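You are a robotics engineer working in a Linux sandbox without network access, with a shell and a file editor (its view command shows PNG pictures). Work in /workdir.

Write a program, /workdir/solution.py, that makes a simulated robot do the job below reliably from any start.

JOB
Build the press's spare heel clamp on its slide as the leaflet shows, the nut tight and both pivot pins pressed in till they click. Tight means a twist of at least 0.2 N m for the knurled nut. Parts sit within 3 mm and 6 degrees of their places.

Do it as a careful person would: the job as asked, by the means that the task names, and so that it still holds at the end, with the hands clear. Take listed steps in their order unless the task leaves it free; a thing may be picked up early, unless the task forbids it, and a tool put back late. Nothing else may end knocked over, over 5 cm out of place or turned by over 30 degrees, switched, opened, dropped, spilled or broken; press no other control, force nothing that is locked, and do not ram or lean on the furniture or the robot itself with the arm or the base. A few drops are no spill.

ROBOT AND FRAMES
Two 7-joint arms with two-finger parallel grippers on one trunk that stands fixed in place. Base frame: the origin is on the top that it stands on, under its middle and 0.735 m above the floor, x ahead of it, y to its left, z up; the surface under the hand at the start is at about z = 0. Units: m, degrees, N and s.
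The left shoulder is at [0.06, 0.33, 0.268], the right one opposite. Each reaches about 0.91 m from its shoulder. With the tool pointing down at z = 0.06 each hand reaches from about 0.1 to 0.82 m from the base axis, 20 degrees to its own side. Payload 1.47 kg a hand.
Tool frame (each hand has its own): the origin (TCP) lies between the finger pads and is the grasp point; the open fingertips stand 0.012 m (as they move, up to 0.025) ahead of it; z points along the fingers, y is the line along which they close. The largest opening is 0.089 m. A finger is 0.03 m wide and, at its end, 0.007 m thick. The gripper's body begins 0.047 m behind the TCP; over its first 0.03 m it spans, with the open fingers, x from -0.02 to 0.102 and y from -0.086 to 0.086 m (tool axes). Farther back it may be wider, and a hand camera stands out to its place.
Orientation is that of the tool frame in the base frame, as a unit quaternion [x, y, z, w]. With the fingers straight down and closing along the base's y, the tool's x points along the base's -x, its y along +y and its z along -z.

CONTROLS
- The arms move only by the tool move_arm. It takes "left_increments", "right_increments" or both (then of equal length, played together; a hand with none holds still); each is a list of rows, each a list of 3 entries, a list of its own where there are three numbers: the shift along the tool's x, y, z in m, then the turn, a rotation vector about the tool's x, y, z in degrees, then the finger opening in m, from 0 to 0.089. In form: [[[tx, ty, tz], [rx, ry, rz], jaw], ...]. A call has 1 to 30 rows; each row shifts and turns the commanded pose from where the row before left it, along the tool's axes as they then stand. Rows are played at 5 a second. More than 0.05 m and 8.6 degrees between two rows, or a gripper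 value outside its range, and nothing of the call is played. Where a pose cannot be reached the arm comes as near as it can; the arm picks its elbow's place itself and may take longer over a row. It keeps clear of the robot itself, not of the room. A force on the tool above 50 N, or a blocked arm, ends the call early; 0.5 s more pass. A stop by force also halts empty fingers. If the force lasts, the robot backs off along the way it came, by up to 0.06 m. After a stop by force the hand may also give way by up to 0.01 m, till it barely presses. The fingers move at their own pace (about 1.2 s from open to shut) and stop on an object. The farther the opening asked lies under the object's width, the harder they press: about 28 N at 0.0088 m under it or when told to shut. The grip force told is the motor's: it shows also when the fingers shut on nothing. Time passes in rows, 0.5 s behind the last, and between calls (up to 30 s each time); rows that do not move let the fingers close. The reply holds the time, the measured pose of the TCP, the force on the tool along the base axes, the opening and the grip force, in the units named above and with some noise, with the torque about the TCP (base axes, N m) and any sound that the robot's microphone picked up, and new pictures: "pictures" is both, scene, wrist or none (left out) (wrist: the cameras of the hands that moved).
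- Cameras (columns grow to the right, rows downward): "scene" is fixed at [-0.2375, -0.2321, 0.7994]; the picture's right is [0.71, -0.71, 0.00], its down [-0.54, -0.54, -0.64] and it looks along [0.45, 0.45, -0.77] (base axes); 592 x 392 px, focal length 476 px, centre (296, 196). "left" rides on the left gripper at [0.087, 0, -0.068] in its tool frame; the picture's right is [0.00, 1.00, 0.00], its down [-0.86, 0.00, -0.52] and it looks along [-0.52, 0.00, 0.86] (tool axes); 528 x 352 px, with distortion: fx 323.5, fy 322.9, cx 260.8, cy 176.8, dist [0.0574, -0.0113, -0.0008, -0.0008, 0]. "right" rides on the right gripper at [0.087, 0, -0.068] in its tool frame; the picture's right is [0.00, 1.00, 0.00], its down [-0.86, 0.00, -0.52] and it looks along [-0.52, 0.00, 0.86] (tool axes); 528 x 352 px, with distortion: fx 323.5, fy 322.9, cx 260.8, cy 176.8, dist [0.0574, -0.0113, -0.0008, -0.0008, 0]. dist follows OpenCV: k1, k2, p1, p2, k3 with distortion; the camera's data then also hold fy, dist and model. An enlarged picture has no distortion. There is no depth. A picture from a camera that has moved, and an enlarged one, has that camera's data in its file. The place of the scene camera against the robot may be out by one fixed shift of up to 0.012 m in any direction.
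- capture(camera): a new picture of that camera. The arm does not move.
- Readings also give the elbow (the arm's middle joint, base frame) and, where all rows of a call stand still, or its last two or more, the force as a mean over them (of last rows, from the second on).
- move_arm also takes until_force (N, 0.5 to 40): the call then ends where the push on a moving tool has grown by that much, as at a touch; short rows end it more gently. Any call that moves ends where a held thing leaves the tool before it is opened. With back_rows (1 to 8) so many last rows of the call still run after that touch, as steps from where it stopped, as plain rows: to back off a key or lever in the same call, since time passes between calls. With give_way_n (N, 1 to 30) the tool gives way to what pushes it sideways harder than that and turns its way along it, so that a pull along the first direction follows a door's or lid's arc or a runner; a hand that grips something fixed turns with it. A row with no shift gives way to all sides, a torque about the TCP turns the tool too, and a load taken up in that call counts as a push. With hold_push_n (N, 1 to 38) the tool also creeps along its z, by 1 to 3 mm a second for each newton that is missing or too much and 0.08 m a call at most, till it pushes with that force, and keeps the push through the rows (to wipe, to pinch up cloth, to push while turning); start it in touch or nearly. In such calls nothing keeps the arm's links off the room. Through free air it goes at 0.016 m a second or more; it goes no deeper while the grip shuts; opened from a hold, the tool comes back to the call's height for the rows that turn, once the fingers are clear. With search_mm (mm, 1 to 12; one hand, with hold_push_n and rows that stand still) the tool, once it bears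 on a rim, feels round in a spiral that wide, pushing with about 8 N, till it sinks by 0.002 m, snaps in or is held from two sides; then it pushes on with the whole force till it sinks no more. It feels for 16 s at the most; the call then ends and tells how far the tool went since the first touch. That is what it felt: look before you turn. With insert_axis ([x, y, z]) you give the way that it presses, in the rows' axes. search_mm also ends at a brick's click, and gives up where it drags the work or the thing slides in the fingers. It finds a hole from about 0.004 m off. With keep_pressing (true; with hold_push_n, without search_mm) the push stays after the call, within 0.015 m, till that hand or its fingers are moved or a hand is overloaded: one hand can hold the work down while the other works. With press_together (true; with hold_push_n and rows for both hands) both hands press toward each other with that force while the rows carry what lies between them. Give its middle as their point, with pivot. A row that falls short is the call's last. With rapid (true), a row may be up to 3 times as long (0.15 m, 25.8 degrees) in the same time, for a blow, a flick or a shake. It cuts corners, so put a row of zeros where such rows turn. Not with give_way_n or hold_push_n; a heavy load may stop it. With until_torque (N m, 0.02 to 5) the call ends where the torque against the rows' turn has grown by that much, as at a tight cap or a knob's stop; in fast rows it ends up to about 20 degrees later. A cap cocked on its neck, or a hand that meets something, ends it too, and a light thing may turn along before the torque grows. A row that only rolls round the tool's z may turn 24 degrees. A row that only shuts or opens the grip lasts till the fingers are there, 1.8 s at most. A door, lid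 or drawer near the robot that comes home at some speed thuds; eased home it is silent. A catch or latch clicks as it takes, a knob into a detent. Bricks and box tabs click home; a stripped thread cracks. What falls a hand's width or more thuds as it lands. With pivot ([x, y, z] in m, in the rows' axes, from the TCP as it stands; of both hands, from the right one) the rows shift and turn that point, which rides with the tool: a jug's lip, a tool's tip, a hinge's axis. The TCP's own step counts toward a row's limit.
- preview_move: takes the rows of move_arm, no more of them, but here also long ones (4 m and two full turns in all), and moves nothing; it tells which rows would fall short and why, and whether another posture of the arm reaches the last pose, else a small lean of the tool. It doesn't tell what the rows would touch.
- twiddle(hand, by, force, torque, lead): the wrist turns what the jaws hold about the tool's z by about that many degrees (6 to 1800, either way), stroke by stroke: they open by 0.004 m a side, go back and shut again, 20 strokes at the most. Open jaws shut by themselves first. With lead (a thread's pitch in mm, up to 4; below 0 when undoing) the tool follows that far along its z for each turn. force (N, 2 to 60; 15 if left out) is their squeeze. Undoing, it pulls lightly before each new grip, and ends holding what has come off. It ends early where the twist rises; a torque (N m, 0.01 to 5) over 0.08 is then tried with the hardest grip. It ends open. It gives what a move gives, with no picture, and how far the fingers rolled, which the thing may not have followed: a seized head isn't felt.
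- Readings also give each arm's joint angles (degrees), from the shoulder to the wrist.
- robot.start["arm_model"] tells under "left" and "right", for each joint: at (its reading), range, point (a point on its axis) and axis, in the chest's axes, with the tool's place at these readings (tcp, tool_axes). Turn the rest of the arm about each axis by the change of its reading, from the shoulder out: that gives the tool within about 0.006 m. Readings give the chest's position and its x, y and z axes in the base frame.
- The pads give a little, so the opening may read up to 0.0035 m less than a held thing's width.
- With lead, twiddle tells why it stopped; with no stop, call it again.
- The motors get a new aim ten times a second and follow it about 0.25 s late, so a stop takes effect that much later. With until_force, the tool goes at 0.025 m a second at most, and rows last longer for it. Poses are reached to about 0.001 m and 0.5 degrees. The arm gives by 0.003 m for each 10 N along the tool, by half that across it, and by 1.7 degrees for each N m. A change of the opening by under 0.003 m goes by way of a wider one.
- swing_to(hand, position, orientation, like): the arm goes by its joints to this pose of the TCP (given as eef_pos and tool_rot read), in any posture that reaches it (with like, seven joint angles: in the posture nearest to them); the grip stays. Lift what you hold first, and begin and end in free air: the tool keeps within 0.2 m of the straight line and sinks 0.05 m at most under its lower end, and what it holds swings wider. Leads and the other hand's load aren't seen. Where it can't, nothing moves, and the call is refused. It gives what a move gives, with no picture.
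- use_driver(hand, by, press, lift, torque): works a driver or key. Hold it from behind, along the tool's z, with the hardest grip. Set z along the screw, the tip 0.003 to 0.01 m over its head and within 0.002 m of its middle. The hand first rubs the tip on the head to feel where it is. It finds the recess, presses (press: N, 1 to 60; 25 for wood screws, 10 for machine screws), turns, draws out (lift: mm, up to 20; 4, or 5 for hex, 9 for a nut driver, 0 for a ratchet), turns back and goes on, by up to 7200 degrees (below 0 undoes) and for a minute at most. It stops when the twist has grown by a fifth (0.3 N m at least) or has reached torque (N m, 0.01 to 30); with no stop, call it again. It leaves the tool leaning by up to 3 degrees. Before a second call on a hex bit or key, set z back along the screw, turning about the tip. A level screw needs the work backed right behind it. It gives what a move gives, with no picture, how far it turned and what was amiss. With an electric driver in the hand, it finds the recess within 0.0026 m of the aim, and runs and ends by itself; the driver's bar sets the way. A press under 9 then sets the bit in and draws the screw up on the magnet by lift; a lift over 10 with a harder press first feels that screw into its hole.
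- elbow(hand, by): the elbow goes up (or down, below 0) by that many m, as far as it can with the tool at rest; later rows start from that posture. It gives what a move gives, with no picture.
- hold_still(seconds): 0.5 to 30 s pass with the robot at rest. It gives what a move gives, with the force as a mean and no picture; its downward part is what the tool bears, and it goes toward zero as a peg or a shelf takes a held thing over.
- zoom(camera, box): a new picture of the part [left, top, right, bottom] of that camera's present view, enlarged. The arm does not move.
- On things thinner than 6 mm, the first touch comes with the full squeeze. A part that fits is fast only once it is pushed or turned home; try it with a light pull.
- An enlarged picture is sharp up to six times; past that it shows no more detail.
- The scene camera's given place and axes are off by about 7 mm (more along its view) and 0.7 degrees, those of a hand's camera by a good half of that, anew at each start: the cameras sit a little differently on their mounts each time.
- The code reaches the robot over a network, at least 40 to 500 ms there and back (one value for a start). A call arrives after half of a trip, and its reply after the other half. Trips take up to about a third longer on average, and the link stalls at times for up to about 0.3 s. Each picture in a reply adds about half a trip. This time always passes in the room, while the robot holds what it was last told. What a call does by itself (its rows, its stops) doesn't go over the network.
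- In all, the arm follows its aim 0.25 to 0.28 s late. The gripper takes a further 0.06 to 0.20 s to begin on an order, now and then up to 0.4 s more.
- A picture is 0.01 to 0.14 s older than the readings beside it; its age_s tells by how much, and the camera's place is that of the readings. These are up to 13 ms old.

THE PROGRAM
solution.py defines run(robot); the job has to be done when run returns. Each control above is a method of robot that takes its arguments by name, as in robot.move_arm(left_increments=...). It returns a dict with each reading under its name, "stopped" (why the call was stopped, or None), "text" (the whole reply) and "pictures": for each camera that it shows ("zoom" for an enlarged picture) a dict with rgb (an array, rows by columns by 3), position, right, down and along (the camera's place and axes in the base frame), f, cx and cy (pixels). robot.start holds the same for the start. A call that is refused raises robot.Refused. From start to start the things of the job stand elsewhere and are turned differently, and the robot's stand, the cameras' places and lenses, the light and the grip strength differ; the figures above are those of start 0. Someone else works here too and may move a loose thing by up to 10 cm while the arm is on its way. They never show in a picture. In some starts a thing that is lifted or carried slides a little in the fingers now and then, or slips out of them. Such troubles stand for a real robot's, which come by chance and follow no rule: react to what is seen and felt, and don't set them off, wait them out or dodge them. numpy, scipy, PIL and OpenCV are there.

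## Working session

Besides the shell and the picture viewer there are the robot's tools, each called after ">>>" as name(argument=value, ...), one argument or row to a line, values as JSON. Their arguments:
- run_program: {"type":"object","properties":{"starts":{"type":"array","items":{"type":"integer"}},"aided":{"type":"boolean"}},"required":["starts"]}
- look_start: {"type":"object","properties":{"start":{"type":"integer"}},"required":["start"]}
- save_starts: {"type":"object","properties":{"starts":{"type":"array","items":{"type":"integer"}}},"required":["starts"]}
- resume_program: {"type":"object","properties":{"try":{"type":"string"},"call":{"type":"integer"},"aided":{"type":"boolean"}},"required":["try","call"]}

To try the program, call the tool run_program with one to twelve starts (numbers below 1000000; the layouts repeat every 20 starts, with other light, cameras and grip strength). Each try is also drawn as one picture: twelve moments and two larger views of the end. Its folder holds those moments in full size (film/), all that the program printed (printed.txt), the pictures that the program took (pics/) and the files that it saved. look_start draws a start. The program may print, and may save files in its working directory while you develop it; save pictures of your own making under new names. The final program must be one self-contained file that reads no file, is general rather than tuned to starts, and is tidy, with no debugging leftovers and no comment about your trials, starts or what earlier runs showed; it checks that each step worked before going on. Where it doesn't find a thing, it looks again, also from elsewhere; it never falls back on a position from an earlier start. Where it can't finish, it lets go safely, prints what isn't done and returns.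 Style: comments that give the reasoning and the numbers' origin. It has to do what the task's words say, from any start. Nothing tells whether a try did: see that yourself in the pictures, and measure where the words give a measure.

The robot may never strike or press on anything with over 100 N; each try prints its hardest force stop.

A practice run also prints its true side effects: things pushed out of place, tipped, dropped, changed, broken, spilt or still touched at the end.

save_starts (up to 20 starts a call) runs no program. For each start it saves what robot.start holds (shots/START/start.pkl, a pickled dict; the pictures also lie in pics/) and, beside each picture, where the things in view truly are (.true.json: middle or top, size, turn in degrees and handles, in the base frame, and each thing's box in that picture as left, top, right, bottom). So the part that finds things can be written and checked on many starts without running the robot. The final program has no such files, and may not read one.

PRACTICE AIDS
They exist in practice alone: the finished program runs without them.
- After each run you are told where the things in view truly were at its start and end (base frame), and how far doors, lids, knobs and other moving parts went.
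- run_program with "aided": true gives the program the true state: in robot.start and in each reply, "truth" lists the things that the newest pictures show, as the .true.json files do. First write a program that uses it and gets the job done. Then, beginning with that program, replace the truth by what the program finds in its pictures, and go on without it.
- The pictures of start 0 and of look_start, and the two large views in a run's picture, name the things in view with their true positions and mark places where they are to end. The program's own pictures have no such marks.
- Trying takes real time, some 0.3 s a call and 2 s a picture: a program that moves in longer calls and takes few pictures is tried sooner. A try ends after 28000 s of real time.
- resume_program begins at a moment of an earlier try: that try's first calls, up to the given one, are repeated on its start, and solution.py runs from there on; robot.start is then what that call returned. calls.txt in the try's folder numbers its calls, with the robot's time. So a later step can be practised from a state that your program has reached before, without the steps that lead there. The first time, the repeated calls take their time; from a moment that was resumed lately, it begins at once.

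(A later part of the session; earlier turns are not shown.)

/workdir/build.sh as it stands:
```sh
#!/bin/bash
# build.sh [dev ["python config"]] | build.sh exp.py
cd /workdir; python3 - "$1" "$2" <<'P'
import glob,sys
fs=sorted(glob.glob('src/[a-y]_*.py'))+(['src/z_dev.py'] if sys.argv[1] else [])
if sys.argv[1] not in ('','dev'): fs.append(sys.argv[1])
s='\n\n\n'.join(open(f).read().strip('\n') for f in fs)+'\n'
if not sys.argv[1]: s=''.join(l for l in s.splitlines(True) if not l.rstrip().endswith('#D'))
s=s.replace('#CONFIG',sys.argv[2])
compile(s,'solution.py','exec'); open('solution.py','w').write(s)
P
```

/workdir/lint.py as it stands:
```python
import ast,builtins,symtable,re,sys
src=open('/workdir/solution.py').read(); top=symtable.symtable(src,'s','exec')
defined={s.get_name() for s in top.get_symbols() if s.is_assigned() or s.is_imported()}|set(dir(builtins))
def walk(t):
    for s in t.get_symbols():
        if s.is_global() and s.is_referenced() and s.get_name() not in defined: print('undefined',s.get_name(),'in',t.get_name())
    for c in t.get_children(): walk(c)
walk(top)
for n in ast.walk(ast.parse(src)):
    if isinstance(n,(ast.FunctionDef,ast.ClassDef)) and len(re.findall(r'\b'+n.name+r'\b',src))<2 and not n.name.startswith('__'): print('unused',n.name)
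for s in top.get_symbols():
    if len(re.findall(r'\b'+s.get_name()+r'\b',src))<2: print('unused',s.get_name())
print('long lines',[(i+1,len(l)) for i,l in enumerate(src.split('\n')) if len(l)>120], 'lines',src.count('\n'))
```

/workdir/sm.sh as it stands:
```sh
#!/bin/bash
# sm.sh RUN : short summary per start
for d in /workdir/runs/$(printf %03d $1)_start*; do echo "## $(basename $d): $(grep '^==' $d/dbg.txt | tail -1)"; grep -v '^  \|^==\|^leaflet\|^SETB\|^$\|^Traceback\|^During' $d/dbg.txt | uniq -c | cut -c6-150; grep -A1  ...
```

```bash
cd /workdir && ls -d runs/*start13 runs/02[1-5]_* runs/*start33 runs/*start53 2>/dev/null | sort -u; ls *.py | tr '\n' ' '; for d in runs/02[2-4]_*; do echo "## $d"; ls $d; cat $d/dbg.txt $d/printed.txt 2>/dev/null | cut -c1-200 | head -50; done
```

```text
runs/009_start13
runs/016_start13
runs/017_start13
runs/018_start13
runs/021_start7
runs/022_start13
runs/023_start13
runs/024_start13
runs/025_start13
runs/033_start53
dev.py e1.py e2.py e3.py e4.py e5.py ed.py exp.py ins.py lint.py m1.py m2.py m3.py m4.py m5.py rex.py sheet.py solution.py stress.py t.py t1.py t2.py t3.py t4.py t_tumble.py tidy1.py why.py why2.py why3.py xlib.py ## runs/022_start13
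calls.txt
film
film.png
pics
printed.txt
solution.py
v.png
90 True [-6.8  0.8 90.9] [ 0.9  0.2 -1.2] [-0.01 -0.03  0.02] 14.9 [ 65. -69. -32. 161. -32. 105.  -6.]
70 True [-7.2  0.3 70.6] [ 0.6  0.8 -1.8] [-0.03 -0.09 -0.01] 14.9 [ 64. -69. -34. 164. -34. 102.  -5.]
50 True [-7.5 -0.5 51.2] [ 0.6 -0.5 -1.6] [-0.06 -0.1   0.07] 14.9 [ 63. -69. -36. 167. -36.  99.  -5.]
35 True [-6.8  0.7 36.2] [ 0.9  0.3 -1.1] [-0.05 -0.02  0.  ] 14.9 [ 62. -67. -38. 169. -38.  96.  -5.]
20 True [ 2.9  0.  21.4] [ 1.   0.3 -2.1] [-0.01 -0.1   0.02] 14.8 [ 62. -64. -42. 169. -42.  92.  -6.]
5 True [3.4 0.4 5.8] [ 0.3  0.6 -1.8] [ 0.   -0.11  0.03] 14.8 [ 61. -62. -44. 171. -44.  88.  -5.]
## runs/023_start13
calls.txt
film
film.png
pics
printed.txt
solution.py
-45 100 True 61.1 62.6 [0.101, 0.139] 0
-45 85 True 73.1 74.5 [0.085, 0.122] 0
-45 70 True 73.2 74.5 [0.071, 0.107] 0
-45 40 True 72.9 73.8 [0.04, 0.078] 1
-45 15 True 73.3 74.5 [0.015, 0.052] 0
-45 4 True 72.7 73.8 [0.003, 0.04] 1
Traceback (most recent call last):
  File "solution.py", line 1498, in run
    h.play(h.sweep(h.aim,at(az,100,100),22))
    ~~~~~~^^^^^^^^^^^^^^^^^^^^^^^^^^^^^^^^^^
  File "solution.py", line 712, in play
    raise Setback(f"the {self.side} hand did not get to its goal {stopped}")
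<run_path>.Setback: the right hand did not get to its goal 
## runs/024_start13
calls.txt
film
film.png
pics
printed.txt
solution.py
60 110 True 59.3 60.7 [0.111, 0.148] 0 [0.082, 0.13, 0.036] 4.0
60 80 True 69.4 70.7 [0.08, 0.117] 0 [0.082, 0.13, 0.036] 4.0
60 45 True 69.5 71.5 [0.046, 0.083] 0 [0.082, 0.13, 0.036] 4.0
45 110 True 62.0 63.8 [0.112, 0.148] 0 [0.082, 0.13, 0.036] 4.0
45 80 True 74.1 75.1 [0.08, 0.117] 0 [0.082, 0.13, 0.036] 4.0
45 45 True 74.2 76.0 [0.045, 0.082] 0 [0.082, 0.13, 0.036] 5.0
30 110 True 64.9 66.5 [0.11, 0.147] 1 [0.082, 0.13, 0.036] 4.0
30 80 True 77.2 78.1 [0.079, 0.117] 1 [0.082, 0.13, 0.036] 4.0
15 110 True 67.1 67.9 [0.11, 0.148] 1 [0.082, 0.13, 0.036] 4.0
15 80 True 79.3 80.1 [0.079, 0.117] 0 [0.082, 0.13, 0.036] 4.0
0 110 True 68.3 70.0 [0.11, 0.148] 1 [0.082, 0.13, 0.036] 4.0
0 94 True 68.4 70.0 [0.094, 0.131] 0 [0.082, 0.13, 0.036] 4.0
0 88 True 68.4 69.9 [0.088, 0.125] 1 [0.082, 0.13, 0.036] 4.0
0 80 True 79.9 81.0 [0.079, 0.118] 1 [0.082, 0.13, 0.036] 4.0
-15 110 True 68.8 69.7 [0.11, 0.147] 1 [0.082, 0.13, 0.036] 4.0
-15 80 True 78.8 79.9 [0.08, 0.119] 1 [0.082, 0.13, 0.036] 4.0
-30 110 True 68.6 69.3 [0.109, 0.148] 1 [0.082, 0.13, 0.036] 4.0
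-30 80 True 76.9 78.2 [0.08, 0.118] 1 [0.082, 0.13, 0.036] 4.0
```

>>> look_start(
  start=13,
)

```text
t: 0.0
left_eef_pos: [0.4574, -0.0695, 0.2322]
left_tool_rot: [0.0, 1.0, 0.0, 0.0]
left_wrist_force: [-0.8, 0.7, 0.3]
left_moment: [0.0, -0.01, -0.04]
left_width: 0.0888
left_finger_force: 0.1
left_joint angles: [33.3, 18.4, 14.0, 93.2, -4.7, 68.9, -131.8]
left_elbow: [0.1713, 0.2429, 0.5315]
right_eef_pos: [0.068, -0.7304, 0.3281]
right_tool_rot: [0.0, 1.0, 0.0, 0.0]
right_wrist_force: [-0.8, -0.1, 0.1]
right_moment: [0.0, -0.01, -0.01]
right_width: 0.0886
right_finger_force: 0.1
right_joint angles: [-79.3, -15.4, -8.2, 116.3, -2.2, 79.0, 93.2]
right_elbow: [0.0478, -0.3019, 0.5621]
chest position: [-0.0002, 0.0001, 0.268]
chest axes: [[1.0, -0.0004, 0.0], [0.0004, 1.0, 0.0], [0.0, 0.0, 1.0]]
pictures: runs/038_start13/pics/000_scene.png, runs/038_start13/pics/000_right.png, runs/038_start13/pics/000_left.png
```

```bash
cd /workdir && tail -45 runs/022_start13/solution.py; echo ------; tail -32 runs/023_start13/solution.py; for r in 016 017 018; do echo "## $r"; sed -n '/== heel band/,$p' runs/${r}_start13/dbg.txt | grep -v STATE | cut -c1-200 | head -30; done; python3 -c "
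import cv2
im=cv2.imread('runs/038_start13/pics/000_scene.png'); cv2.imwrite('pics/a.png',cv2.resize(im,None,fx=2,fy=2))"
```

```text
    def __getattr__(s,k):
        a=getattr(s._r,k)
        if k in('start','Refused'): return a
        def call(**kw):
            s._n+=1; who='<'.join(f.name for f in _tb.extract_stack()[-2:-5:-1])
            try: r=a(**kw)
            except s._r.Refused as e:
                s._f.write(f'{s._n} {k} {who} REFUSED {e}\n'); raise
            _NOW[0]=r.get('t',_NOW[0])
            side='left' if 'left_increments' in kw or 'left' in (kw.get('hand'),kw.get('camera')) else 'right'
            o={x:y for x,y in kw.items() if 'incr' not in x and x not in('hand','camera','box','insert_axis')}
            if side+'_eef_pos' in r and k!='zoom':
                s._f.write(f"{s._n} t{r['t']} {side[0]} {who} {o or ''} p{1000*np.array(r[side+'_eef_pos'])} F{r[side+'_wrist_force']} M{r[side+'_moment']} w{1000*r[side+'_width']:.1f} q{np.array(r[side+'_joint angles']).round().astype(int)} {short(r)}\n")
                if 'sound' in r['text'] or 'click' in r['text'] or 'thud' in r['text'] or 'crack' in r['text']: print('  SOUND',short(r)[:150],[x for x in r if 'sound' in x or 'hear' in x])
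            else: s._f.write(f"{s._n} {k} {side[0]} {who} {r['text'][:300] if k!='zoom' and 'every row is in reach' not in r['text'] else len(_LOG)}\n")
            s._f.flush(); return r
        return call
_run=run
def run(robot):
    import sys,io
    out=sys.stdout; sys.stdout=open('dbg.txt','w')
    try: _run(_Spy(robot))
    except Exception:
        _tb.print_exc(file=sys.stdout); out.write('CRASH '+_tb.format_exc()[-100:])
    finally:
        sys.stdout.close(); sys.stdout=out; _pk.dump(_LOG,open('log.pkl','wb')); _pk.dump(_STATES,open('states.pkl','wb'))


import pickle
np.set_printoptions(suppress=True,linewidth=200,precision=2)
def run(robot):
    s=pickle.load(open('/workdir/shots/13/start.pkl','rb'))
    class R:
        start=dict(s,**{k:v for k,v in robot.start.items() if k not in('pictures','arm_model')})
        def __getattr__(self,k): return getattr(robot,k)
    h=Hand(R(),'right'); h.jaw=0
    T=pickle.load(open('/workdir/runs/018_start13/log.pkl','rb'))[15]['tool']
    h.rise(140,20)
    h.play(h.sweep(h.aim,flat(25,0,95)@T,22))
    for dz in (90,70,50,35,20,5):
        h.line(flat(25,0,dz)@T,10)
        st=h.line(flat(-12,0,dz)@T,1.5,until_force=2)
        print(dz,st,h.T[:3,3]-T[:3,3],h.force,h.moment,h.width.round(1),h.joints.round())
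        h.line(flat(25,0,dz)@T,10)
    cv2.imwrite('v.png',h.look().rgb[...,::-1])
------
        return call
_run=run
def run(robot):
    import sys,io
    out=sys.stdout; sys.stdout=open('dbg.txt','w')
    try: _run(_Spy(robot))
    except Exception:
        _tb.print_exc(file=sys.stdout); out.write('CRASH '+_tb.format_exc()[-100:])
    finally:
        sys.stdout.close(); sys.stdout=out; _pk.dump(_LOG,open('log.pkl','wb')); _pk.dump(_STATES,open('states.pkl','wb'))


import pickle
np.set_printoptions(suppress=True,linewidth=200,precision=2)
def run(robot):
    s=pickle.load(open('/workdir/shots/13/start.pkl','rb'))
    class R:
        start=dict(s,**{k:v for k,v in robot.start.items() if k not in('pictures','arm_model')})
        def __getattr__(self,k): return getattr(robot,k)
    h=Hand(R(),'right'); h.jaw=0
    l=pickle.load(open('/workdir/runs/018_start13/log.pkl','rb'))[15]; hold=inv(l['items'][0][1])@l['tool']
    h.rise(60,20)
    def at(az,r,z): return flat(60,330,z,az)@flat(113+r,37.5)@hold
    for az,zs in ((-45,(100,85,70,40,15,4)),(-15,(100,40))):
        h.play(h.sweep(h.aim,at(az,100,100),22))
        for z in zs:
            h.line(at(az,100,z),10)
            st=h.line(at(az,45,z),1.5,until_force=2)
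            t=[t for t in robot.capture(camera='right')['truth'] if 'band' in t['name']][0]
            B=flat(*1000*np.array(t['centre']),t['yaw']+90)
            print(az,z,st,(norm(carry(h.T@inv(hold),(-113,-37.5,0))[:2]-(60,330))).round(1),norm(carry(B,(-65,-37.5,0))[:2]-(60,330)).round(1),t['foot_top_z'],t['tilt'])
            h.line(at(az,100,z),10)
## 016
## 017
## 018
== heel band 142.9
  choose right 4.03 4.03 True [array([ 69., 372.,  46., -28.,  10.,  18.]), array([  2., 152.,  64.,  58., -17.,  10.])]
  sight 14 heel band 0.87 (222.8,20.7,-2.7,-18.9)
  grip 15.1 miss [-2.3 -0.1 -0.6] [0.2 0.3 0.3]
  held 15 0.19 [ 0.6  0.9 -0.6] [0.  0.2 0.3] 15.9
heel band: the right hand did not get to its goal 
SETBACK 181.6 [202.8  33.5 115.9]
  sight 16 heel band 0.86 (216.6,20.1,-0.5,-15.7)
  choose right 4.02 4.02 True [array([ 70., 369.,  46., -26.,   9.,  18.]), array([  2., 152.,  64.,  58., -17.,  10.])]
  sight 17 heel band 0.82 (215.2,18.7,-2.7,-15.8)
  grip 15.8 miss [ 0.2 -0.2  0.1] [ 0.9 -0.4  1.1]
heel band: the right hand did not get to its goal 
SETBACK 216.7 [195.   34.2 120.8]
  sight 18 heel band 0.85 (209.1,19.2,-0.6,-13.1)
  choose right 4.01 4.01 True [array([ 71., 364.,  46., -24.,   8.,  18.]), array([  2., 152.,  64.,  58., -17.,  10.])]
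  sight 19 heel band 0.91 (207.2,17.7,-2.7,-13.2)
  grip 15.6 miss [-1.  -0.3  1.3] [ 1.5 -1.7  0.9]
heel band: the right hand did not get to its goal 
SETBACK 252.8 [182.5  31.8 119.7]
  sight 20 heel band 0.88 (197.8,19.6,-0.5,-9.6)
  choose right 4.0 4.0 True [array([ 73., 359.,  46., -22.,   8.,  19.]), array([  2., 152.,  64.,  58., -17.,  10.])]
  sight 21 heel band 0.98 (196.1,17.2,-2.7,-9.8)
  grip 15.8 miss [-0.4 -0.4  0.8] [ 0.7 -1.  -0.1]
heel band: the right hand did not get to its goal 
SETBACK 289.1 [178.8  30.6 119.7]
  sight 22 heel band 0.87 (194.3,18.7,-0.6,-6.4)
  choose right 3.98 3.98 True [array([ 73., 356.,  46., -19.,   7.,  19.]), array([  2., 152.,  64.,  58., -17.,  10.])]
  sight 23 heel band 0.97 (192.8,16.4,-2.9,-6.4)
  grip 15.4 miss [-0.2  0.8  0.7] [-0.6 -0.5  1. ]
heel band: the right hand did not get to its goal 
```

View /workdir/pics/a.png

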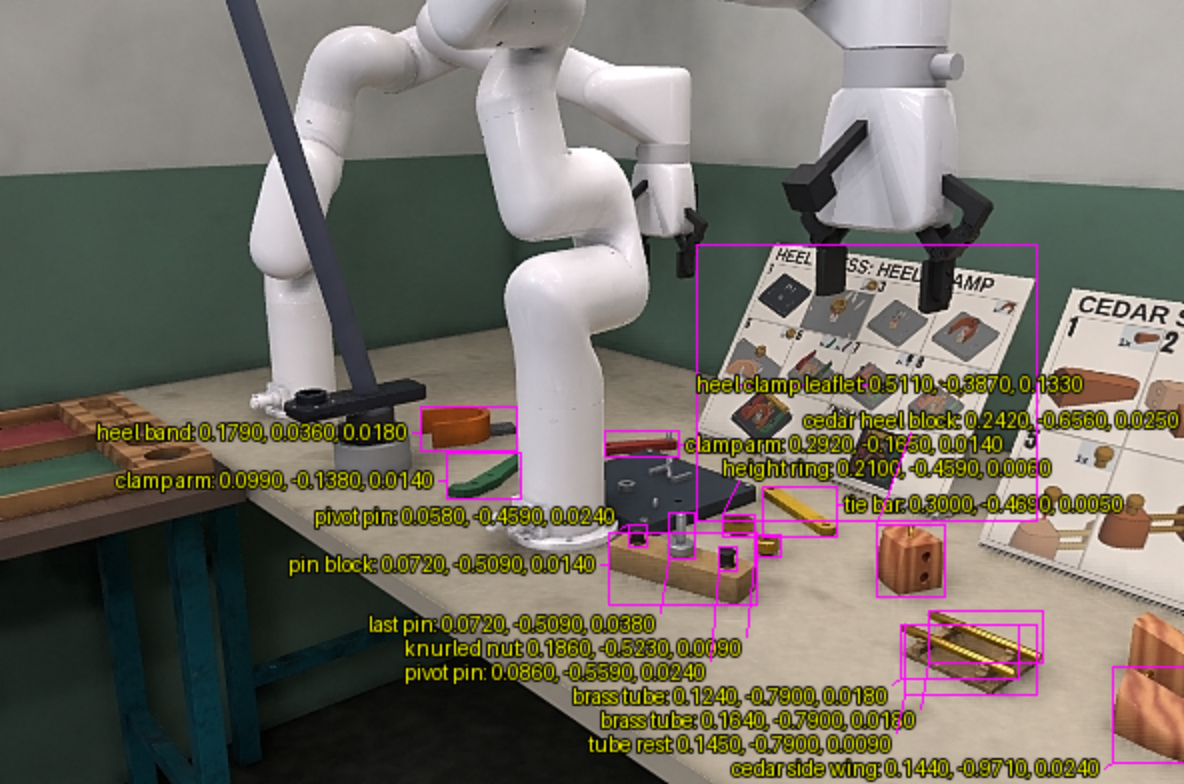

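```bash
cd /workdir && ./build.sh && python3 lint.py && ./build.sh dev
```

```text
long lines [] lines 1895
```

>>> run_program(
  starts=[78,120,121,122,123,124,125,126,127,128,129,130],
)

```text
start 78: the program ran to its end; ended at 740 s after 331 calls; force stops 0; side effects: none; picture: runs/039_start78/film.png
truly, at the start (base frame, m): height ring middle [0.225, -0.027, 0.006], turned -180.0 degrees; last pin middle [0.113, 0.049, 0.038], turned -154.0 degrees; heel band middle [0.325, 0.487, 0.018], turned -102.0 degrees; clamp arm middle [0.296, 0.313, 0.014], turned -88.0 degrees; clamp arm middle [0.214, 0.386, 0.014], turned -92.0 degrees; tie bar middle [0.317, -0.073, 0.005], turned -95.0 degrees; knurled nut middle [0.141, -0.072, 0.009], turned 161.0 degrees; pivot pin middle [0.09, 0.096, 0.024], turned -154.0 degrees; pivot pin middle [0.136, 0.002, 0.024], turned -154.0 degrees; heel clamp leaflet middle [0.536, 0.213, 0.133], turned -85.0 degrees; cedar heel block middle [0.292, -0.206, 0.025], turned 4.0 degrees; pin block middle [0.113, 0.049, 0.014], turned -64.0 degrees
truly, at the end (base frame, m): height ring middle [0.22, 0.135, 0.024], turned -179.0 degrees; last pin middle [0.22, 0.134, 0.04], turned 162.0 degrees; heel band middle [0.243, 0.135, 0.036], turned -90.0 degrees; clamp arm middle [0.259, 0.197, 0.032], turned -91.0 degrees; clamp arm middle [0.258, 0.072, 0.032], turned -90.0 degrees; tie bar middle [0.328, 0.135, 0.035], turned -90.0 degrees; knurled nut middle [0.291, 0.135, 0.037], turned -155.0 degrees; pivot pin middle [0.24, 0.067, 0.026], turned -153.0 degrees; pivot pin middle [0.24, 0.203, 0.026], turned 135.0 degrees; heel clamp leaflet middle [0.536, 0.213, 0.133], turned -85.0 degrees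; shoe tree leaflet middle [0.519, -0.42, 0.133], turned -90.0 degrees; cedar toe block middle [0.298, -0.499, 0.026], turned -168.0 degrees; cedar side wing middle [0.194, -0.522, 0.024], turned -43.0 degrees; brass tube middle [0.214, -0.34, 0.018], turned 180.0 degrees; tube rest middle [0.195, -0.34, 0.009], turned -90.0 degrees; brass tube middle [0.174, -0.34, 0.018], turned 180.0 degrees

start 120: the program ran to its end; ended at 781 s after 339 calls; force stops 0; side effects: none; picture: runs/039_start120/film.png
truly, at the start (base frame, m): height ring middle [0.233, -0.069, 0.006], turned 167.0 degrees; last pin middle [0.102, -0.1, 0.038], turned -165.0 degrees; heel band middle [0.219, 0.454, 0.018], turned -105.0 degrees; clamp arm middle [0.28, 0.231, 0.014], turned -98.0 degrees; clamp arm middle [0.273, 0.337, 0.014], turned -88.0 degrees; tie bar middle [0.315, -0.106, 0.005], turned -86.0 degrees; knurled nut middle [0.265, -0.142, 0.009], turned -143.0 degrees; pivot pin middle [0.089, -0.049, 0.024], turned -165.0 degrees; pivot pin middle [0.116, -0.15, 0.024], turned -165.0 degrees; heel clamp leaflet middle [0.537, 0.016, 0.133], turned -105.0 degrees; cedar heel block middle [0.292, -0.256, 0.025], turned 4.0 degrees; pin block middle [0.102, -0.1, 0.014], turned -75.0 degrees
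truly, at the end (base frame, m): height ring middle [0.219, 0.084, 0.024], turned 166.0 degrees; last pin middle [0.22, 0.085, 0.04], turned -167.0 degrees; heel band middle [0.242, 0.085, 0.036], turned -90.0 degrees; clamp arm middle [0.259, 0.147, 0.032], turned -90.0 degrees; clamp arm middle [0.259, 0.022, 0.032], turned -90.0 degrees; tie bar middle [0.329, 0.085, 0.035], turned -90.0 degrees; knurled nut middle [0.291, 0.085, 0.037], turned -126.0 degrees; pivot pin middle [0.24, 0.017, 0.026], turned -162.0 degrees; pivot pin middle [0.24, 0.153, 0.026], turned -39.0 degrees; shoe tree leaflet middle [0.519, -0.47, 0.133], turned -90.0 degrees; cedar toe block middle [0.298, -0.549, 0.026], turned -168.0 degrees; cedar side wing middle [0.194, -0.572, 0.024], turned -43.0 degrees; brass tube middle [0.214, -0.39, 0.018], turned 180.0 degrees; tube rest middle [0.195, -0.39, 0.009], turned -90.0 degrees; brass tube middle [0.174, -0.39, 0.018], turned 180.0 degrees; cedar heel block middle [0.292, -0.256, 0.025], turned 4.0 degrees

start 121: the program ran to its end; ended at 683 s after 336 calls; force stops 0; side effects: none; picture: runs/039_start121/film.png
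truly, at the start (base frame, m): height ring middle [0.227, -0.015, 0.006], turned 175.0 degrees; last pin middle [0.118, -0.077, 0.038], turned -150.0 degrees; clamp arm middle [0.229, 0.302, 0.014], turned -95.0 degrees; clamp arm middle [0.31, 0.382, 0.014], turned -93.0 degrees; tie bar middle [0.32, -0.074, 0.005], turned -74.0 degrees; knurled nut middle [0.214, -0.077, 0.009], turned 157.0 degrees; pivot pin middle [0.092, -0.032, 0.024], turned -150.0 degrees; pivot pin middle [0.144, -0.123, 0.024], turned -150.0 degrees; heel clamp leaflet middle [0.502, 0.032, 0.133], turned -91.0 degrees; cedar heel block middle [0.292, -0.206, 0.025], turned 4.0 degrees
truly, at the end (base frame, m): height ring middle [0.22, 0.135, 0.024], turned 177.0 degrees; last pin middle [0.22, 0.135, 0.04], turned -144.0 degrees; heel band middle [0.242, 0.135, 0.036], turned -90.0 degrees; clamp arm middle [0.258, 0.197, 0.032], turned -90.0 degrees; clamp arm middle [0.259, 0.072, 0.032], turned -90.0 degrees; tie bar middle [0.327, 0.135, 0.035], turned -90.0 degrees; knurled nut middle [0.291, 0.135, 0.037], turned -161.0 degrees; pivot pin middle [0.24, 0.203, 0.026], turned 166.0 degrees; pivot pin middle [0.24, 0.067, 0.026], turned -152.0 degrees; shoe tree leaflet middle [0.519, -0.42, 0.133], turned -90.0 degrees; heel clamp leaflet middle [0.502, 0.032, 0.133], turned -91.0 degrees; cedar toe block middle [0.299, -0.499, 0.026], turned -168.0 degrees; cedar side wing middle [0.194, -0.521, 0.024], turned -43.0 degrees; brass tube middle [0.214, -0.34, 0.018], turned 180.0 degrees; tube rest middle [0.195, -0.34, 0.009], turned -90.0 degrees; brass tube middle [0.174, -0.34, 0.018], turned 180.0 degrees

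start 122: the program ran to its end; ended at 812 s after 355 calls; force stops 0; side effects: none; picture: runs/039_start122/film.png
truly, at the start (base frame, m): height ring middle [0.234, -0.01, 0.006], turned -161.0 degrees; last pin middle [0.138, -0.091, 0.038], turned 161.0 degrees; heel band middle [0.215, 0.52, 0.018], turned -102.0 degrees; clamp arm middle [0.261, 0.326, 0.014], turned -91.0 degrees; clamp arm middle [0.314, 0.397, 0.014], turned -85.0 degrees; tie bar middle [0.385, -0.007, 0.005], turned -93.0 degrees; knurled nut middle [0.325, -0.041, 0.009], turned 144.0 degrees; pivot pin middle [0.155, -0.042, 0.024], turned 161.0 degrees; pivot pin middle [0.12, -0.14, 0.024], turned 161.0 degrees; heel clamp leaflet middle [0.545, 0.192, 0.133], turned -88.0 degrees; cedar heel block middle [0.292, -0.206, 0.025], turned 4.0 degrees
truly, at the end (base frame, m): height ring middle [0.219, 0.134, 0.024], turned -164.0 degrees; last pin middle [0.22, 0.135, 0.04], turned 142.0 degrees; heel band middle [0.244, 0.135, 0.036], turned -90.0 degrees; clamp arm middle [0.258, 0.198, 0.032], turned -90.0 degrees; clamp arm middle [0.259, 0.073, 0.032], turned -90.0 degrees; tie bar middle [0.328, 0.137, 0.035], turned -89.0 degrees; knurled nut middle [0.291, 0.135, 0.037], turned 170.0 degrees; pivot pin middle [0.24, 0.203, 0.026], turned 152.0 degrees; pivot pin middle [0.24, 0.067, 0.026], turned 169.0 degrees; heel clamp leaflet middle [0.545, 0.192, 0.133], turned -88.0 degrees; shoe tree leaflet middle [0.519, -0.42, 0.133], turned -90.0 degrees; cedar toe block middle [0.299, -0.499, 0.026], turned -168.0 degrees; cedar side wing middle [0.194, -0.521, 0.024], turned -43.0 degrees; brass tube middle [0.214, -0.34, 0.018], turned 180.0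 degrees; tube rest middle [0.195, -0.34, 0.009], turned -90.0 degrees; brass tube middle [0.174, -0.34, 0.018], turned 180.0 degrees

start 123: the program ran to its end; ended at 781 s after 367 calls; force stops 0; side effects: none; picture: runs/039_start123/film.png
truly, at the start (base frame, m): height ring middle [0.23, -0.014, 0.006], turned -144.0 degrees; last pin middle [0.128, 0.004, 0.038], turned -155.0 degrees; heel band middle [0.321, 0.497, 0.018], turned -71.0 degrees; clamp arm middle [0.244, 0.323, 0.014], turned -92.0 degrees; clamp arm middle [0.272, 0.392, 0.014], turned -92.0 degrees; tie bar middle [0.356, -0.074, 0.005], turned -94.0 degrees; knurled nut middle [0.285, -0.112, 0.009], turned 166.0 degrees; pivot pin middle [0.106, 0.051, 0.024], turned -155.0 degrees; pivot pin middle [0.15, -0.043, 0.024], turned -155.0 degrees; heel clamp leaflet middle [0.514, 0.16, 0.133], turned -89.0 degrees; cedar heel block middle [0.292, -0.206, 0.025], turned 4.0 degrees; pin block middle [0.128, 0.004, 0.014], turned -65.0 degrees
truly, at the end (base frame, m): height ring middle [0.22, 0.134, 0.024], turned -148.0 degrees; last pin middle [0.22, 0.135, 0.04], turned -150.0 degrees; heel band middle [0.242, 0.135, 0.036], turned -90.0 degrees; clamp arm middle [0.259, 0.198, 0.032], turned -89.0 degrees; clamp arm middle [0.259, 0.073, 0.032], turned -89.0 degrees; tie bar middle [0.329, 0.136, 0.035], turned -90.0 degrees; knurled nut middle [0.291, 0.135, 0.037], turned -161.0 degrees; pivot pin middle [0.24, 0.203, 0.026], turned 72.0 degrees; pivot pin middle [0.24, 0.067, 0.026], turned -153.0 degrees; heel clamp leaflet middle [0.514, 0.16, 0.133], turned -89.0 degrees; shoe tree leaflet middle [0.519, -0.42, 0.133], turned -90.0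 degrees; cedar toe block middle [0.298, -0.499, 0.026], turned -168.0 degrees; cedar side wing middle [0.194, -0.522, 0.024], turned -43.0 degrees; brass tube middle [0.214, -0.34, 0.018], turned 180.0 degrees; tube rest middle [0.195, -0.34, 0.009], turned -90.0 degrees; brass tube middle [0.174, -0.34, 0.018], turned 180.0 degrees

start 124: the program ran to its end; ended at 630 s after 331 calls; force stops 0; side effects: none; picture: runs/039_start124/film.png
truly, at the start (base frame, m): height ring middle [0.374, -0.276, 0.006], turned -153.0 degrees; last pin middle [0.28, -0.356, 0.038], turned -135.0 degrees; heel band middle [0.157, 0.157, 0.018], turned -21.0 degrees; clamp arm middle [0.242, 0.018, 0.014], turned -53.0 degrees; clamp arm middle [0.104, -0.104, 0.014], turned -42.0 degrees; tie bar middle [0.501, -0.137, 0.005], turned -22.0 degrees; knurled nut middle [0.456, -0.343, 0.009], turned -121.0 degrees; pivot pin middle [0.243, -0.32, 0.024], turned -135.0 degrees; pivot pin middle [0.317, -0.393, 0.024], turned -135.0 degrees; heel clamp leaflet middle [0.582, 0.012, 0.133], turned -49.0 degrees; pin block middle [0.28, -0.356, 0.014], turned -45.0 degrees; cedar heel block middle [0.564, -0.363, 0.025], turned 49.0 degrees; brass tube middle [0.576, -0.541, 0.018], turned -135.0 degrees; brass tube middle [0.604, -0.513, 0.018], turned -135.0 degrees; tube rest middle [0.591, -0.527, 0.009], turned -45.0 degrees
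truly, at the end (base frame, m): height ring middle [0.272, -0.174, 0.024], turned -134.0 degrees; last pin middle [0.272, -0.173, 0.04], turned -132.0 degrees; heel band middle [0.289, -0.158, 0.036], turned -45.0 degrees; clamp arm middle [0.255, -0.102, 0.032], turned -45.0 degrees; clamp arm middle [0.343, -0.19, 0.032], turned -45.0 degrees; tie bar middle [0.347, -0.096, 0.035], turned -45.0 degrees; knurled nut middle [0.322, -0.123, 0.037], turned -106.0 degrees; pivot pin middle [0.238, -0.111, 0.026], turned -91.0 degrees; pivot pin middle [0.335, -0.207, 0.026], turned -139.0 degrees; heel clamp leaflet middle [0.582, 0.012, 0.133], turned -49.0 degrees

start 125: the program ran to its end; ended at 710 s after 341 calls; force stops 0; side effects: none; picture: runs/039_start125/film.png
truly, at the start (base frame, m): height ring middle [0.242, -0.045, 0.006], turned -159.0 degrees; last pin middle [0.122, -0.061, 0.038], turned 175.0 degrees; heel band middle [0.268, 0.478, 0.018], turned -100.0 degrees; clamp arm middle [0.324, 0.311, 0.014], turned -92.0 degrees; clamp arm middle [0.223, 0.382, 0.014], turned -85.0 degrees; tie bar middle [0.392, 0.039, 0.005], turned -89.0 degrees; knurled nut middle [0.305, -0.119, 0.009], turned 147.0 degrees; pivot pin middle [0.127, -0.009, 0.024], turned 175.0 degrees; pivot pin middle [0.117, -0.113, 0.024], turned 175.0 degrees; heel clamp leaflet middle [0.559, 0.065, 0.133], turned -98.0 degrees; cedar heel block middle [0.292, -0.206, 0.025], turned 4.0 degrees; pin block middle [0.122, -0.061, 0.014], turned -95.0 degrees
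truly, at the end (base frame, m): height ring middle [0.22, 0.135, 0.024], turned -151.0 degrees; last pin middle [0.22, 0.135, 0.04], turned 172.0 degrees; heel band middle [0.243, 0.135, 0.036], turned -90.0 degrees; clamp arm middle [0.258, 0.198, 0.032], turned -90.0 degrees; clamp arm middle [0.259, 0.073, 0.032], turned -90.0 degrees; tie bar middle [0.328, 0.136, 0.035], turned -90.0 degrees; knurled nut middle [0.291, 0.135, 0.037], turned 179.0 degrees; pivot pin middle [0.24, 0.203, 0.026], turned 110.0 degrees; pivot pin middle [0.24, 0.067, 0.026], turned 178.0 degrees; shoe tree leaflet middle [0.519, -0.42, 0.133], turned -90.0 degrees; heel clamp leaflet middle [0.559, 0.065, 0.133], turned -98.0 degrees; cedar toe block middle [0.298, -0.499, 0.026], turned -168.0 degrees; cedar side wing middle [0.194, -0.522, 0.024], turned -43.0 degrees; brass tube middle [0.214, -0.34, 0.018], turned 180.0 degrees; tube rest middle [0.195, -0.34, 0.009], turned -90.0 degrees; brass tube middle [0.174, -0.34, 0.018], turned 180.0 degrees

start 126: the program ran to its end; ended at 751 s after 347 calls; force stops 0; side effects: none; picture: runs/039_start126/film.png
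truly, at the start (base frame, m): height ring middle [0.243, -0.513, 0.006], turned 176.0 degrees; last pin middle [0.09, -0.537, 0.038], turned 161.0 degrees; heel band middle [0.159, 0.009, 0.018], turned -114.0 degrees; clamp arm middle [0.152, -0.194, 0.014], turned -85.0 degrees; clamp arm middle [0.177, -0.1, 0.014], turned -89.0 degrees; tie bar middle [0.344, -0.572, 0.005], turned -73.0 degrees; knurled nut middle [0.186, -0.555, 0.009], turned -170.0 degrees; pivot pin middle [0.107, -0.488, 0.024], turned 161.0 degrees; pivot pin middle [0.073, -0.586, 0.024], turned 161.0 degrees; brass tube middle [0.174, -0.84, 0.018], turned 180.0 degrees; brass tube middle [0.214, -0.84, 0.018], turned 180.0 degrees; heel clamp leaflet middle [0.539, -0.356, 0.133], turned -98.0 degrees; tube rest middle [0.195, -0.84, 0.009], turned -90.0 degrees; pin block middle [0.09, -0.537, 0.014], turned -109.0 degrees; cedar heel block middle [0.292, -0.706, 0.025], turned 4.0 degrees; cedar side wing middle [0.194, -1.021, 0.024], turned -43.0 degrees
truly, at the end (base frame, m): height ring middle [0.22, -0.365, 0.024], turned -149.0 degrees; last pin middle [0.22, -0.365, 0.04], turned -152.0 degrees; heel band middle [0.244, -0.365, 0.036], turned -90.0 degrees; clamp arm middle [0.259, -0.302, 0.032], turned -91.0 degrees; clamp arm middle [0.259, -0.428, 0.032], turned -90.0 degrees; tie bar middle [0.328, -0.366, 0.035], turned -90.0 degrees; knurled nut middle [0.291, -0.365, 0.037], turned -129.0 degrees; pivot pin middle [0.24, -0.297, 0.026], turned -49.0 degrees; pivot pin middle [0.24, -0.433, 0.026], turned -159.0 degrees; brass tube middle [0.174, -0.84, 0.018], turned 180.0 degrees; pin block middle [0.091, -0.538, 0.014], turned -108.0 degrees; tube rest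 middle [0.195, -0.84, 0.009], turned -90.0 degrees; brass tube middle [0.214, -0.84, 0.018], turned 180.0 degrees; cedar heel block middle [0.292, -0.706, 0.025], turned 4.0 degrees

start 127: the program ran to its end; ended at 573 s after 306 calls; force stops 0; side effects: none; picture: runs/039_start127/film.png
truly, at the start (base frame, m): height ring middle [0.495, 0.437, 0.006], turned -67.0 degrees; last pin middle [0.59, 0.325, 0.038], turned -79.0 degrees; heel band middle [0.19, -0.029, 0.018], turned 56.0 degrees; clamp arm middle [0.263, 0.174, 0.014], turned 53.0 degrees; clamp arm middle [0.178, 0.131, 0.014], turned 34.0 degrees; tie bar middle [0.371, 0.494, 0.005], turned 21.0 degrees; knurled nut middle [0.422, 0.43, 0.009], turned -33.0 degrees; pivot pin middle [0.539, 0.315, 0.024], turned -79.0 degrees; pivot pin middle [0.641, 0.335, 0.024], turned -79.0 degrees; heel clamp leaflet middle [0.215, 0.59, 0.133], turned 47.0 degrees; pin block middle [0.59, 0.325, 0.014], turned 11.0 degrees; cedar heel block middle [0.575, 0.564, 0.025], turned 139.0 degrees
truly, at the end (base frame, m): height ring middle [0.385, 0.272, 0.024], turned -74.0 degrees; last pin middle [0.385, 0.272, 0.04], turned -79.0 degrees; heel band middle [0.37, 0.288, 0.036], turned 45.0 degrees; clamp arm middle [0.314, 0.255, 0.032], turned 45.0 degrees; clamp arm middle [0.402, 0.344, 0.032], turned 45.0 degrees; tie bar middle [0.309, 0.348, 0.035], turned 45.0 degrees; knurled nut middle [0.335, 0.323, 0.037], turned -118.0 degrees; pivot pin middle [0.323, 0.238, 0.026], turned -57.0 degrees; pivot pin middle [0.419, 0.335, 0.026], turned -49.0 degrees; heel clamp leaflet middle [0.215, 0.59, 0.133], turned 47.0 degrees; shoe care box middle [0.282, -0.517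, 0.015], turned 135.0 degrees; blue polish tin middle [0.579, -0.616, 0.015], turned 132.0 degrees; shoe tree leaflet middle [0.566, 0.876, 0.133], turned 45.0 degrees; black polish tin middle [0.512, -0.697, 0.015], turned 122.0 degrees

start 128: the program ran to its end; ended at 605 s after 304 calls; force stops 0; side effects: none; picture: runs/039_start128/film.png
truly, at the start (base frame, m): height ring middle [0.279, -0.502, 0.006], turned 178.0 degrees; last pin middle [0.134, -0.566, 0.038], turned -160.0 degrees; heel band middle [0.17, -0.015, 0.018], turned -97.0 degrees; clamp arm middle [0.291, -0.218, 0.014], turned -104.0 degrees; clamp arm middle [0.173, -0.112, 0.014], turned -81.0 degrees; tie bar middle [0.368, -0.537, 0.005], turned -105.0 degrees; knurled nut middle [0.294, -0.603, 0.009], turned -159.0 degrees; pivot pin middle [0.117, -0.517, 0.024], turned -160.0 degrees; pivot pin middle [0.152, -0.615, 0.024], turned -160.0 degrees; brass tube middle [0.174, -0.84, 0.018], turned 180.0 degrees; heel clamp leaflet middle [0.529, -0.313, 0.133], turned -87.0 degrees; brass tube middle [0.214, -0.84, 0.018], turned 180.0 degrees; pin block middle [0.134, -0.566, 0.014], turned -70.0 degrees; tube rest middle [0.195, -0.84, 0.009], turned -90.0 degrees; cedar heel block middle [0.292, -0.706, 0.025], turned 4.0 degrees
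truly, at the end (base frame, m): height ring middle [0.22, -0.364, 0.024], turned -129.0 degrees; last pin middle [0.22, -0.365, 0.04], turned -93.0 degrees; heel band middle [0.243, -0.365, 0.036], turned -90.0 degrees; clamp arm middle [0.259, -0.302, 0.032], turned -90.0 degrees; clamp arm middle [0.258, -0.428, 0.032], turned -90.0 degrees; tie bar middle [0.328, -0.364, 0.035], turned -90.0 degrees; knurled nut middle [0.291, -0.365, 0.037], turned -141.0 degrees; pivot pin middle [0.24, -0.297, 0.026], turned -38.0 degrees; pivot pin middle [0.24, -0.433, 0.026], turned 11.0 degrees; brass tube middle [0.174, -0.84, 0.018], turned 180.0 degrees; pin block middle [0.135, -0.565, 0.014], turned -70.0 degrees; tube rest middle [0.195, -0.84, 0.009], turned -90.0 degrees; brass tube middle [0.214, -0.84, 0.018], turned 180.0 degrees; cedar heel block middle [0.292, -0.706, 0.025], turned 4.0 degrees

start 129: the program ran to its end; ended at 326 s after 130 calls; force stops 0; side effects: none; picture: runs/039_start129/film.png
truly, at the start (base frame, m): height ring middle [0.275, -0.062, 0.006], turned 180.0 degrees; last pin middle [0.108, -0.104, 0.038], turned -156.0 degrees; heel band middle [0.297, 0.437, 0.018], turned -96.0 degrees; clamp arm middle [0.124, 0.223, 0.014], turned -75.0 degrees; clamp arm middle [0.315, 0.331, 0.014], turned -77.0 degrees; tie bar middle [0.38, -0.065, 0.005], turned -99.0 degrees; knurled nut middle [0.277, -0.125, 0.009], turned 162.0 degrees; pivot pin middle [0.087, -0.057, 0.024], turned -156.0 degrees; pivot pin middle [0.129, -0.152, 0.024], turned -156.0 degrees; heel clamp leaflet middle [0.56, -0.006, 0.133], turned -79.0 degrees; cedar heel block middle [0.292, -0.256, 0.025], turned 4.0 degrees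; pin block middle [0.108, -0.104, 0.014], turned -66.0 degrees
truly, at the end (base frame, m): height ring middle [0.22, 0.085, 0.024], turned -167.0 degrees; last pin middle [0.22, 0.085, 0.04], turned -163.0 degrees; heel band middle [0.297, 0.437, 0.018], turned -96.0 degrees; clamp arm middle [0.124, 0.223, 0.014], turned -75.0 degrees; clamp arm middle [0.315, 0.331, 0.014], turned -77.0 degrees; tie bar middle [0.38, -0.065, 0.005], turned -99.0 degrees; knurled nut middle [0.277, -0.125, 0.009], turned 162.0 degrees; pivot pin middle [0.087, -0.057, 0.024], turned -156.0 degrees; pivot pin middle [0.129, -0.152, 0.024], turned -156.0 degrees; shoe tree leaflet middle [0.519, -0.47, 0.133], turned -90.0 degrees; cedar toe block middle [0.298, -0.549, 0.026], turned -168.0 degrees; cedar side wing middle [0.194, -0.572, 0.024], turned -43.0 degrees; brass tube middle [0.214, -0.39, 0.018], turned 180.0 degrees; tube rest middle [0.195, -0.39, 0.009], turned -90.0 degrees; brass tube middle [0.174, -0.39, 0.018], turned 180.0 degrees; cedar heel block middle [0.292, -0.256, 0.025], turned 4.0 degrees

start 130: the program ran to its end; ended at 606 s after 304 calls; force stops 0; side effects: none; picture: runs/039_start130/film.png
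truly, at the start (base frame, m): height ring middle [0.247, -0.011, 0.006], turned 161.0 degrees; last pin middle [0.128, -0.008, 0.038], turned -157.0 degrees; heel band middle [0.337, 0.518, 0.018], turned -80.0 degrees; clamp arm middle [0.281, 0.309, 0.014], turned -103.0 degrees; clamp arm middle [0.302, 0.398, 0.014], turned -85.0 degrees; tie bar middle [0.319, -0.069, 0.005], turned -85.0 degrees; knurled nut middle [0.268, -0.074, 0.009], turned -163.0 degrees; pivot pin middle [0.107, 0.04, 0.024], turned -157.0 degrees; pivot pin middle [0.148, -0.056, 0.024], turned -157.0 degrees; heel clamp leaflet middle [0.563, 0.094, 0.133], turned -72.0 degrees; cedar heel block middle [0.292, -0.206, 0.025], turned 4.0 degrees; pin block middle [0.128, -0.008, 0.014], turned -67.0 degrees
truly, at the end (base frame, m): height ring middle [0.22, 0.135, 0.024], turned 155.0 degrees; last pin middle [0.22, 0.134, 0.04], turned -160.0 degrees; heel band middle [0.242, 0.135, 0.036], turned -90.0 degrees; clamp arm middle [0.259, 0.197, 0.032], turned -91.0 degrees; clamp arm middle [0.258, 0.072, 0.032], turned -91.0 degrees; tie bar middle [0.329, 0.134, 0.035], turned -90.0 degrees; knurled nut middle [0.291, 0.135, 0.037], turned -165.0 degrees; pivot pin middle [0.24, 0.203, 0.026], turned 106.0 degrees; pivot pin middle [0.24, 0.067, 0.026], turned -138.0 degrees; shoe tree leaflet middle [0.519, -0.42, 0.133], turned -90.0 degrees; heel clamp leaflet middle [0.563, 0.094, 0.133], turned -72.0 degrees; cedar toe block middle [0.298, -0.499, 0.026], turned -168.0 degrees; cedar side wing middle [0.194, -0.522, 0.024], turned -43.0 degrees; brass tube middle [0.214, -0.34, 0.018], turned 180.0 degrees; tube rest middle [0.195, -0.34, 0.009], turned -90.0 degrees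; brass tube middle [0.174, -0.34, 0.018], turned 180.0 degrees
```

```bash
cd /workdir && ./sm.sh 39; grep -v STATE runs/039_start129/dbg.txt | cut -c1-220 | head -70
```

```text
## 039_start120: == end 763.3
 1 The heel clamp is built.
## 039_start121: == end 672.5
 1 The heel clamp is built.
## 039_start122: == end 794.1
 1 The heel clamp is built.
## 039_start123: == end 766.5
 1 green arm: the fingers did not shut on it
 1 The heel clamp is built.
## 039_start124: == end 615.7
 1 heel band: the fingers did not shut on it
 1 The heel clamp is built.
## 039_start125: == end 697.5
 1 heel band: it slipped out of the fingers
 1 The heel clamp is built.
## 039_start126: == end 734.6
 1 heel band: it does not lie in the fingers as it should
 1 The heel clamp is built.
## 039_start127: == end 560.8
 1 The heel clamp is built.
## 039_start128: == end 592.7
 1 The heel clamp is built.
## 039_start129: == heel band 100.9
 1 heel band: neither hand can get hold of it
 1 Stopped: the heel band was not found.
 1 Not done: heel band, knurled nut, red arm, green arm, red arm's pivot pin, green arm's pivot pin, tie bar.
## 039_start130: == end 597.2
 1 The heel clamp is built.
## 039_start78: == end 725.7
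 1 The heel clamp is built.
leaflet 0.93 (559.4,-7.7,-7.3,11.0,tilt3)
  sight 0 height ring 0.95 (275.2,-62.5,0.0,-32.9)
  sight 0 knurled nut 0.7 (276.8,-125.4,0.0,5.0)
  sight 0 red arm 0.91 (104.1,222.3,0.0,15.0)
  sight 0 green arm 0.59 (299.8,314.3,0.0,15.8)
  sight 0 red arm's pivot pin 0.79 (129.7,-152.0,28.0,116.6)
  sight 0 tie bar 0.98 (380.2,-67.3,0.0,81.4)
  sight 1 heel band 0.91 (345.4,428.8,0.0,-6.2)
  sight 1 red arm 0.92 (104.9,218.3,0.0,15.3)
  sight 1 green arm 0.9 (299.6,317.8,0.0,13.2)
  sight 2 height ring 0.93 (276.0,-63.6,0.0,-38.5)
  sight 2 last pin 0.72 (108.6,-105.0,28.0,112.0)
  sight 2 knurled nut 0.77 (278.0,-125.6,0.0,1.6)
  sight 2 red arm's pivot pin 0.88 (131.3,-151.9,28.0,121.0)
  sight 2 green arm's pivot pin 0.82 (88.1,-57.8,28.0,109.4)
  sight 2 tie bar 0.93 (379.4,-65.9,0.0,81.3)
== height ring 26.4
  choose right 0.86 0.86 True [array([ 51., 343.,  27.,   1.,   0.,   0.]), array([ 69., 443.,  45.,   6.,   0.,   0.])]
  cal right (219.8,84.9,0.0,0.1) [-0.8  1.7 -3.6] [ 0.4  0.2 -0.1]
  choose right 0.86 0.86 True [array([ 51., 343.,  27.,   1.,   0.,   0.]), array([ 69., 445.,  45.,   6.,   0.,   0.])]
  sight 8 height ring 0.98 (275.0,-62.4,0.0,-33.7)
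  grip 60.5 35.7 26.1 miss [-0.4 -0.2 -0.4] [-0.6 -0.4  0.1]
  held 9 0.99 [ 0.  -0.5 -0.4] [ 0.1 -0.2 -0.2] 34.9
  down [ 0.  -0.1  0.4] [0.1 1.2 0.5]
  check 10 height ring 0.98 (0.1,-0.2,0.0,-0.3)
== last pin 74.5
  choose right 0.7 0.7 True [array([ 78., 230.,  67.,   4.,   0.,   0.]), array([ 69., 445.,  69.,   6.,   0.,   0.])]
  sight 11 last pin 0.8 (107.8,-104.3,28.0,114.2)
  grip 84.2 10.1 26.1 miss [-0.4  0.1  1.5] [-0.1 -0.8  0.8]
  held 12 0.92 [ 0.5 -0.1 -1.3] [-0.  -1.2 -0.1] 10.1
  down [0.6 0.3 1.2] [-0.9  0.1  0.1]
  check 13 last pin 0.93 (0.0,0.0,0.0,0.1)
== heel band 100.9
  stopover (360.8,-99.4,0.0,32.1) False
  stopover (368.1,-124.9,0.0,0.1) False
  stopover (367.7,-131.6,0.0,-7.9) False
  stopover (341.1,-81.7,0.0,64.1) False
  stopover (356.9,-155.8,0.0,-39.9) False
  stopover (215.0,-170.8,0.0,-71.9) False
  stopover (340.4,458.3,0.0,64.1) False
  stopover (314.3,462.9,0.0,96.1) False
  stopover (360.1,440.6,0.0,32.1) False
  stopover (314.4,402.9,0.0,96.1) False
  stopover (367.5,415.1,0.0,0.1) False
  stopover (300.1,440.5,0.0,32.1) False
  stopover (289.7,452.9,0.0,128.1) False
  stopover (367.0,408.4,0.0,-7.9) False
heel band: neither hand can get hold of it
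SETBACK 107.9 [345.4 428.8   0. ]
  cands 14 [(0.93, '(347.1,429.7,3.4,-6.1)'), (0.85, '(346.9,430.1,39.5,88.1,tilt179)'), (0.41, '(341.2,464.2,36.4,130.3,tilt180)')]
  cands 18 []
  cands 19 []
  cands 20 [(0.9, '(345.5,429.1,2.2,-6.2)'), (0.8, '(345.2,429.0,38.6,-81.9,tilt179)'), (0.46, '(343.4,454.0,0.7,17.2)')]
  cands 21 [(0.91, '(344.8,428.1,1.3,-6.1)'), (0.85, '(344.9,428.2,37.8,66.4,tilt180)')]
  cands 25 []
  cands 26 []
  cands 27 [(0.92, '(343.9,429.1,1.8,-6.3)'), (0.8, '(343.7,429.0,38.4,-75.5,tilt179)'), (0.45, '(340.0,459.9,-0.5,22.8)')]
  cands 28 []
  cands 29 []
Stopped: the heel band was not found.
Not done: heel band, knurled nut, red arm, green arm, red arm's pivot pin, green arm's pivot pin, tie bar.
```

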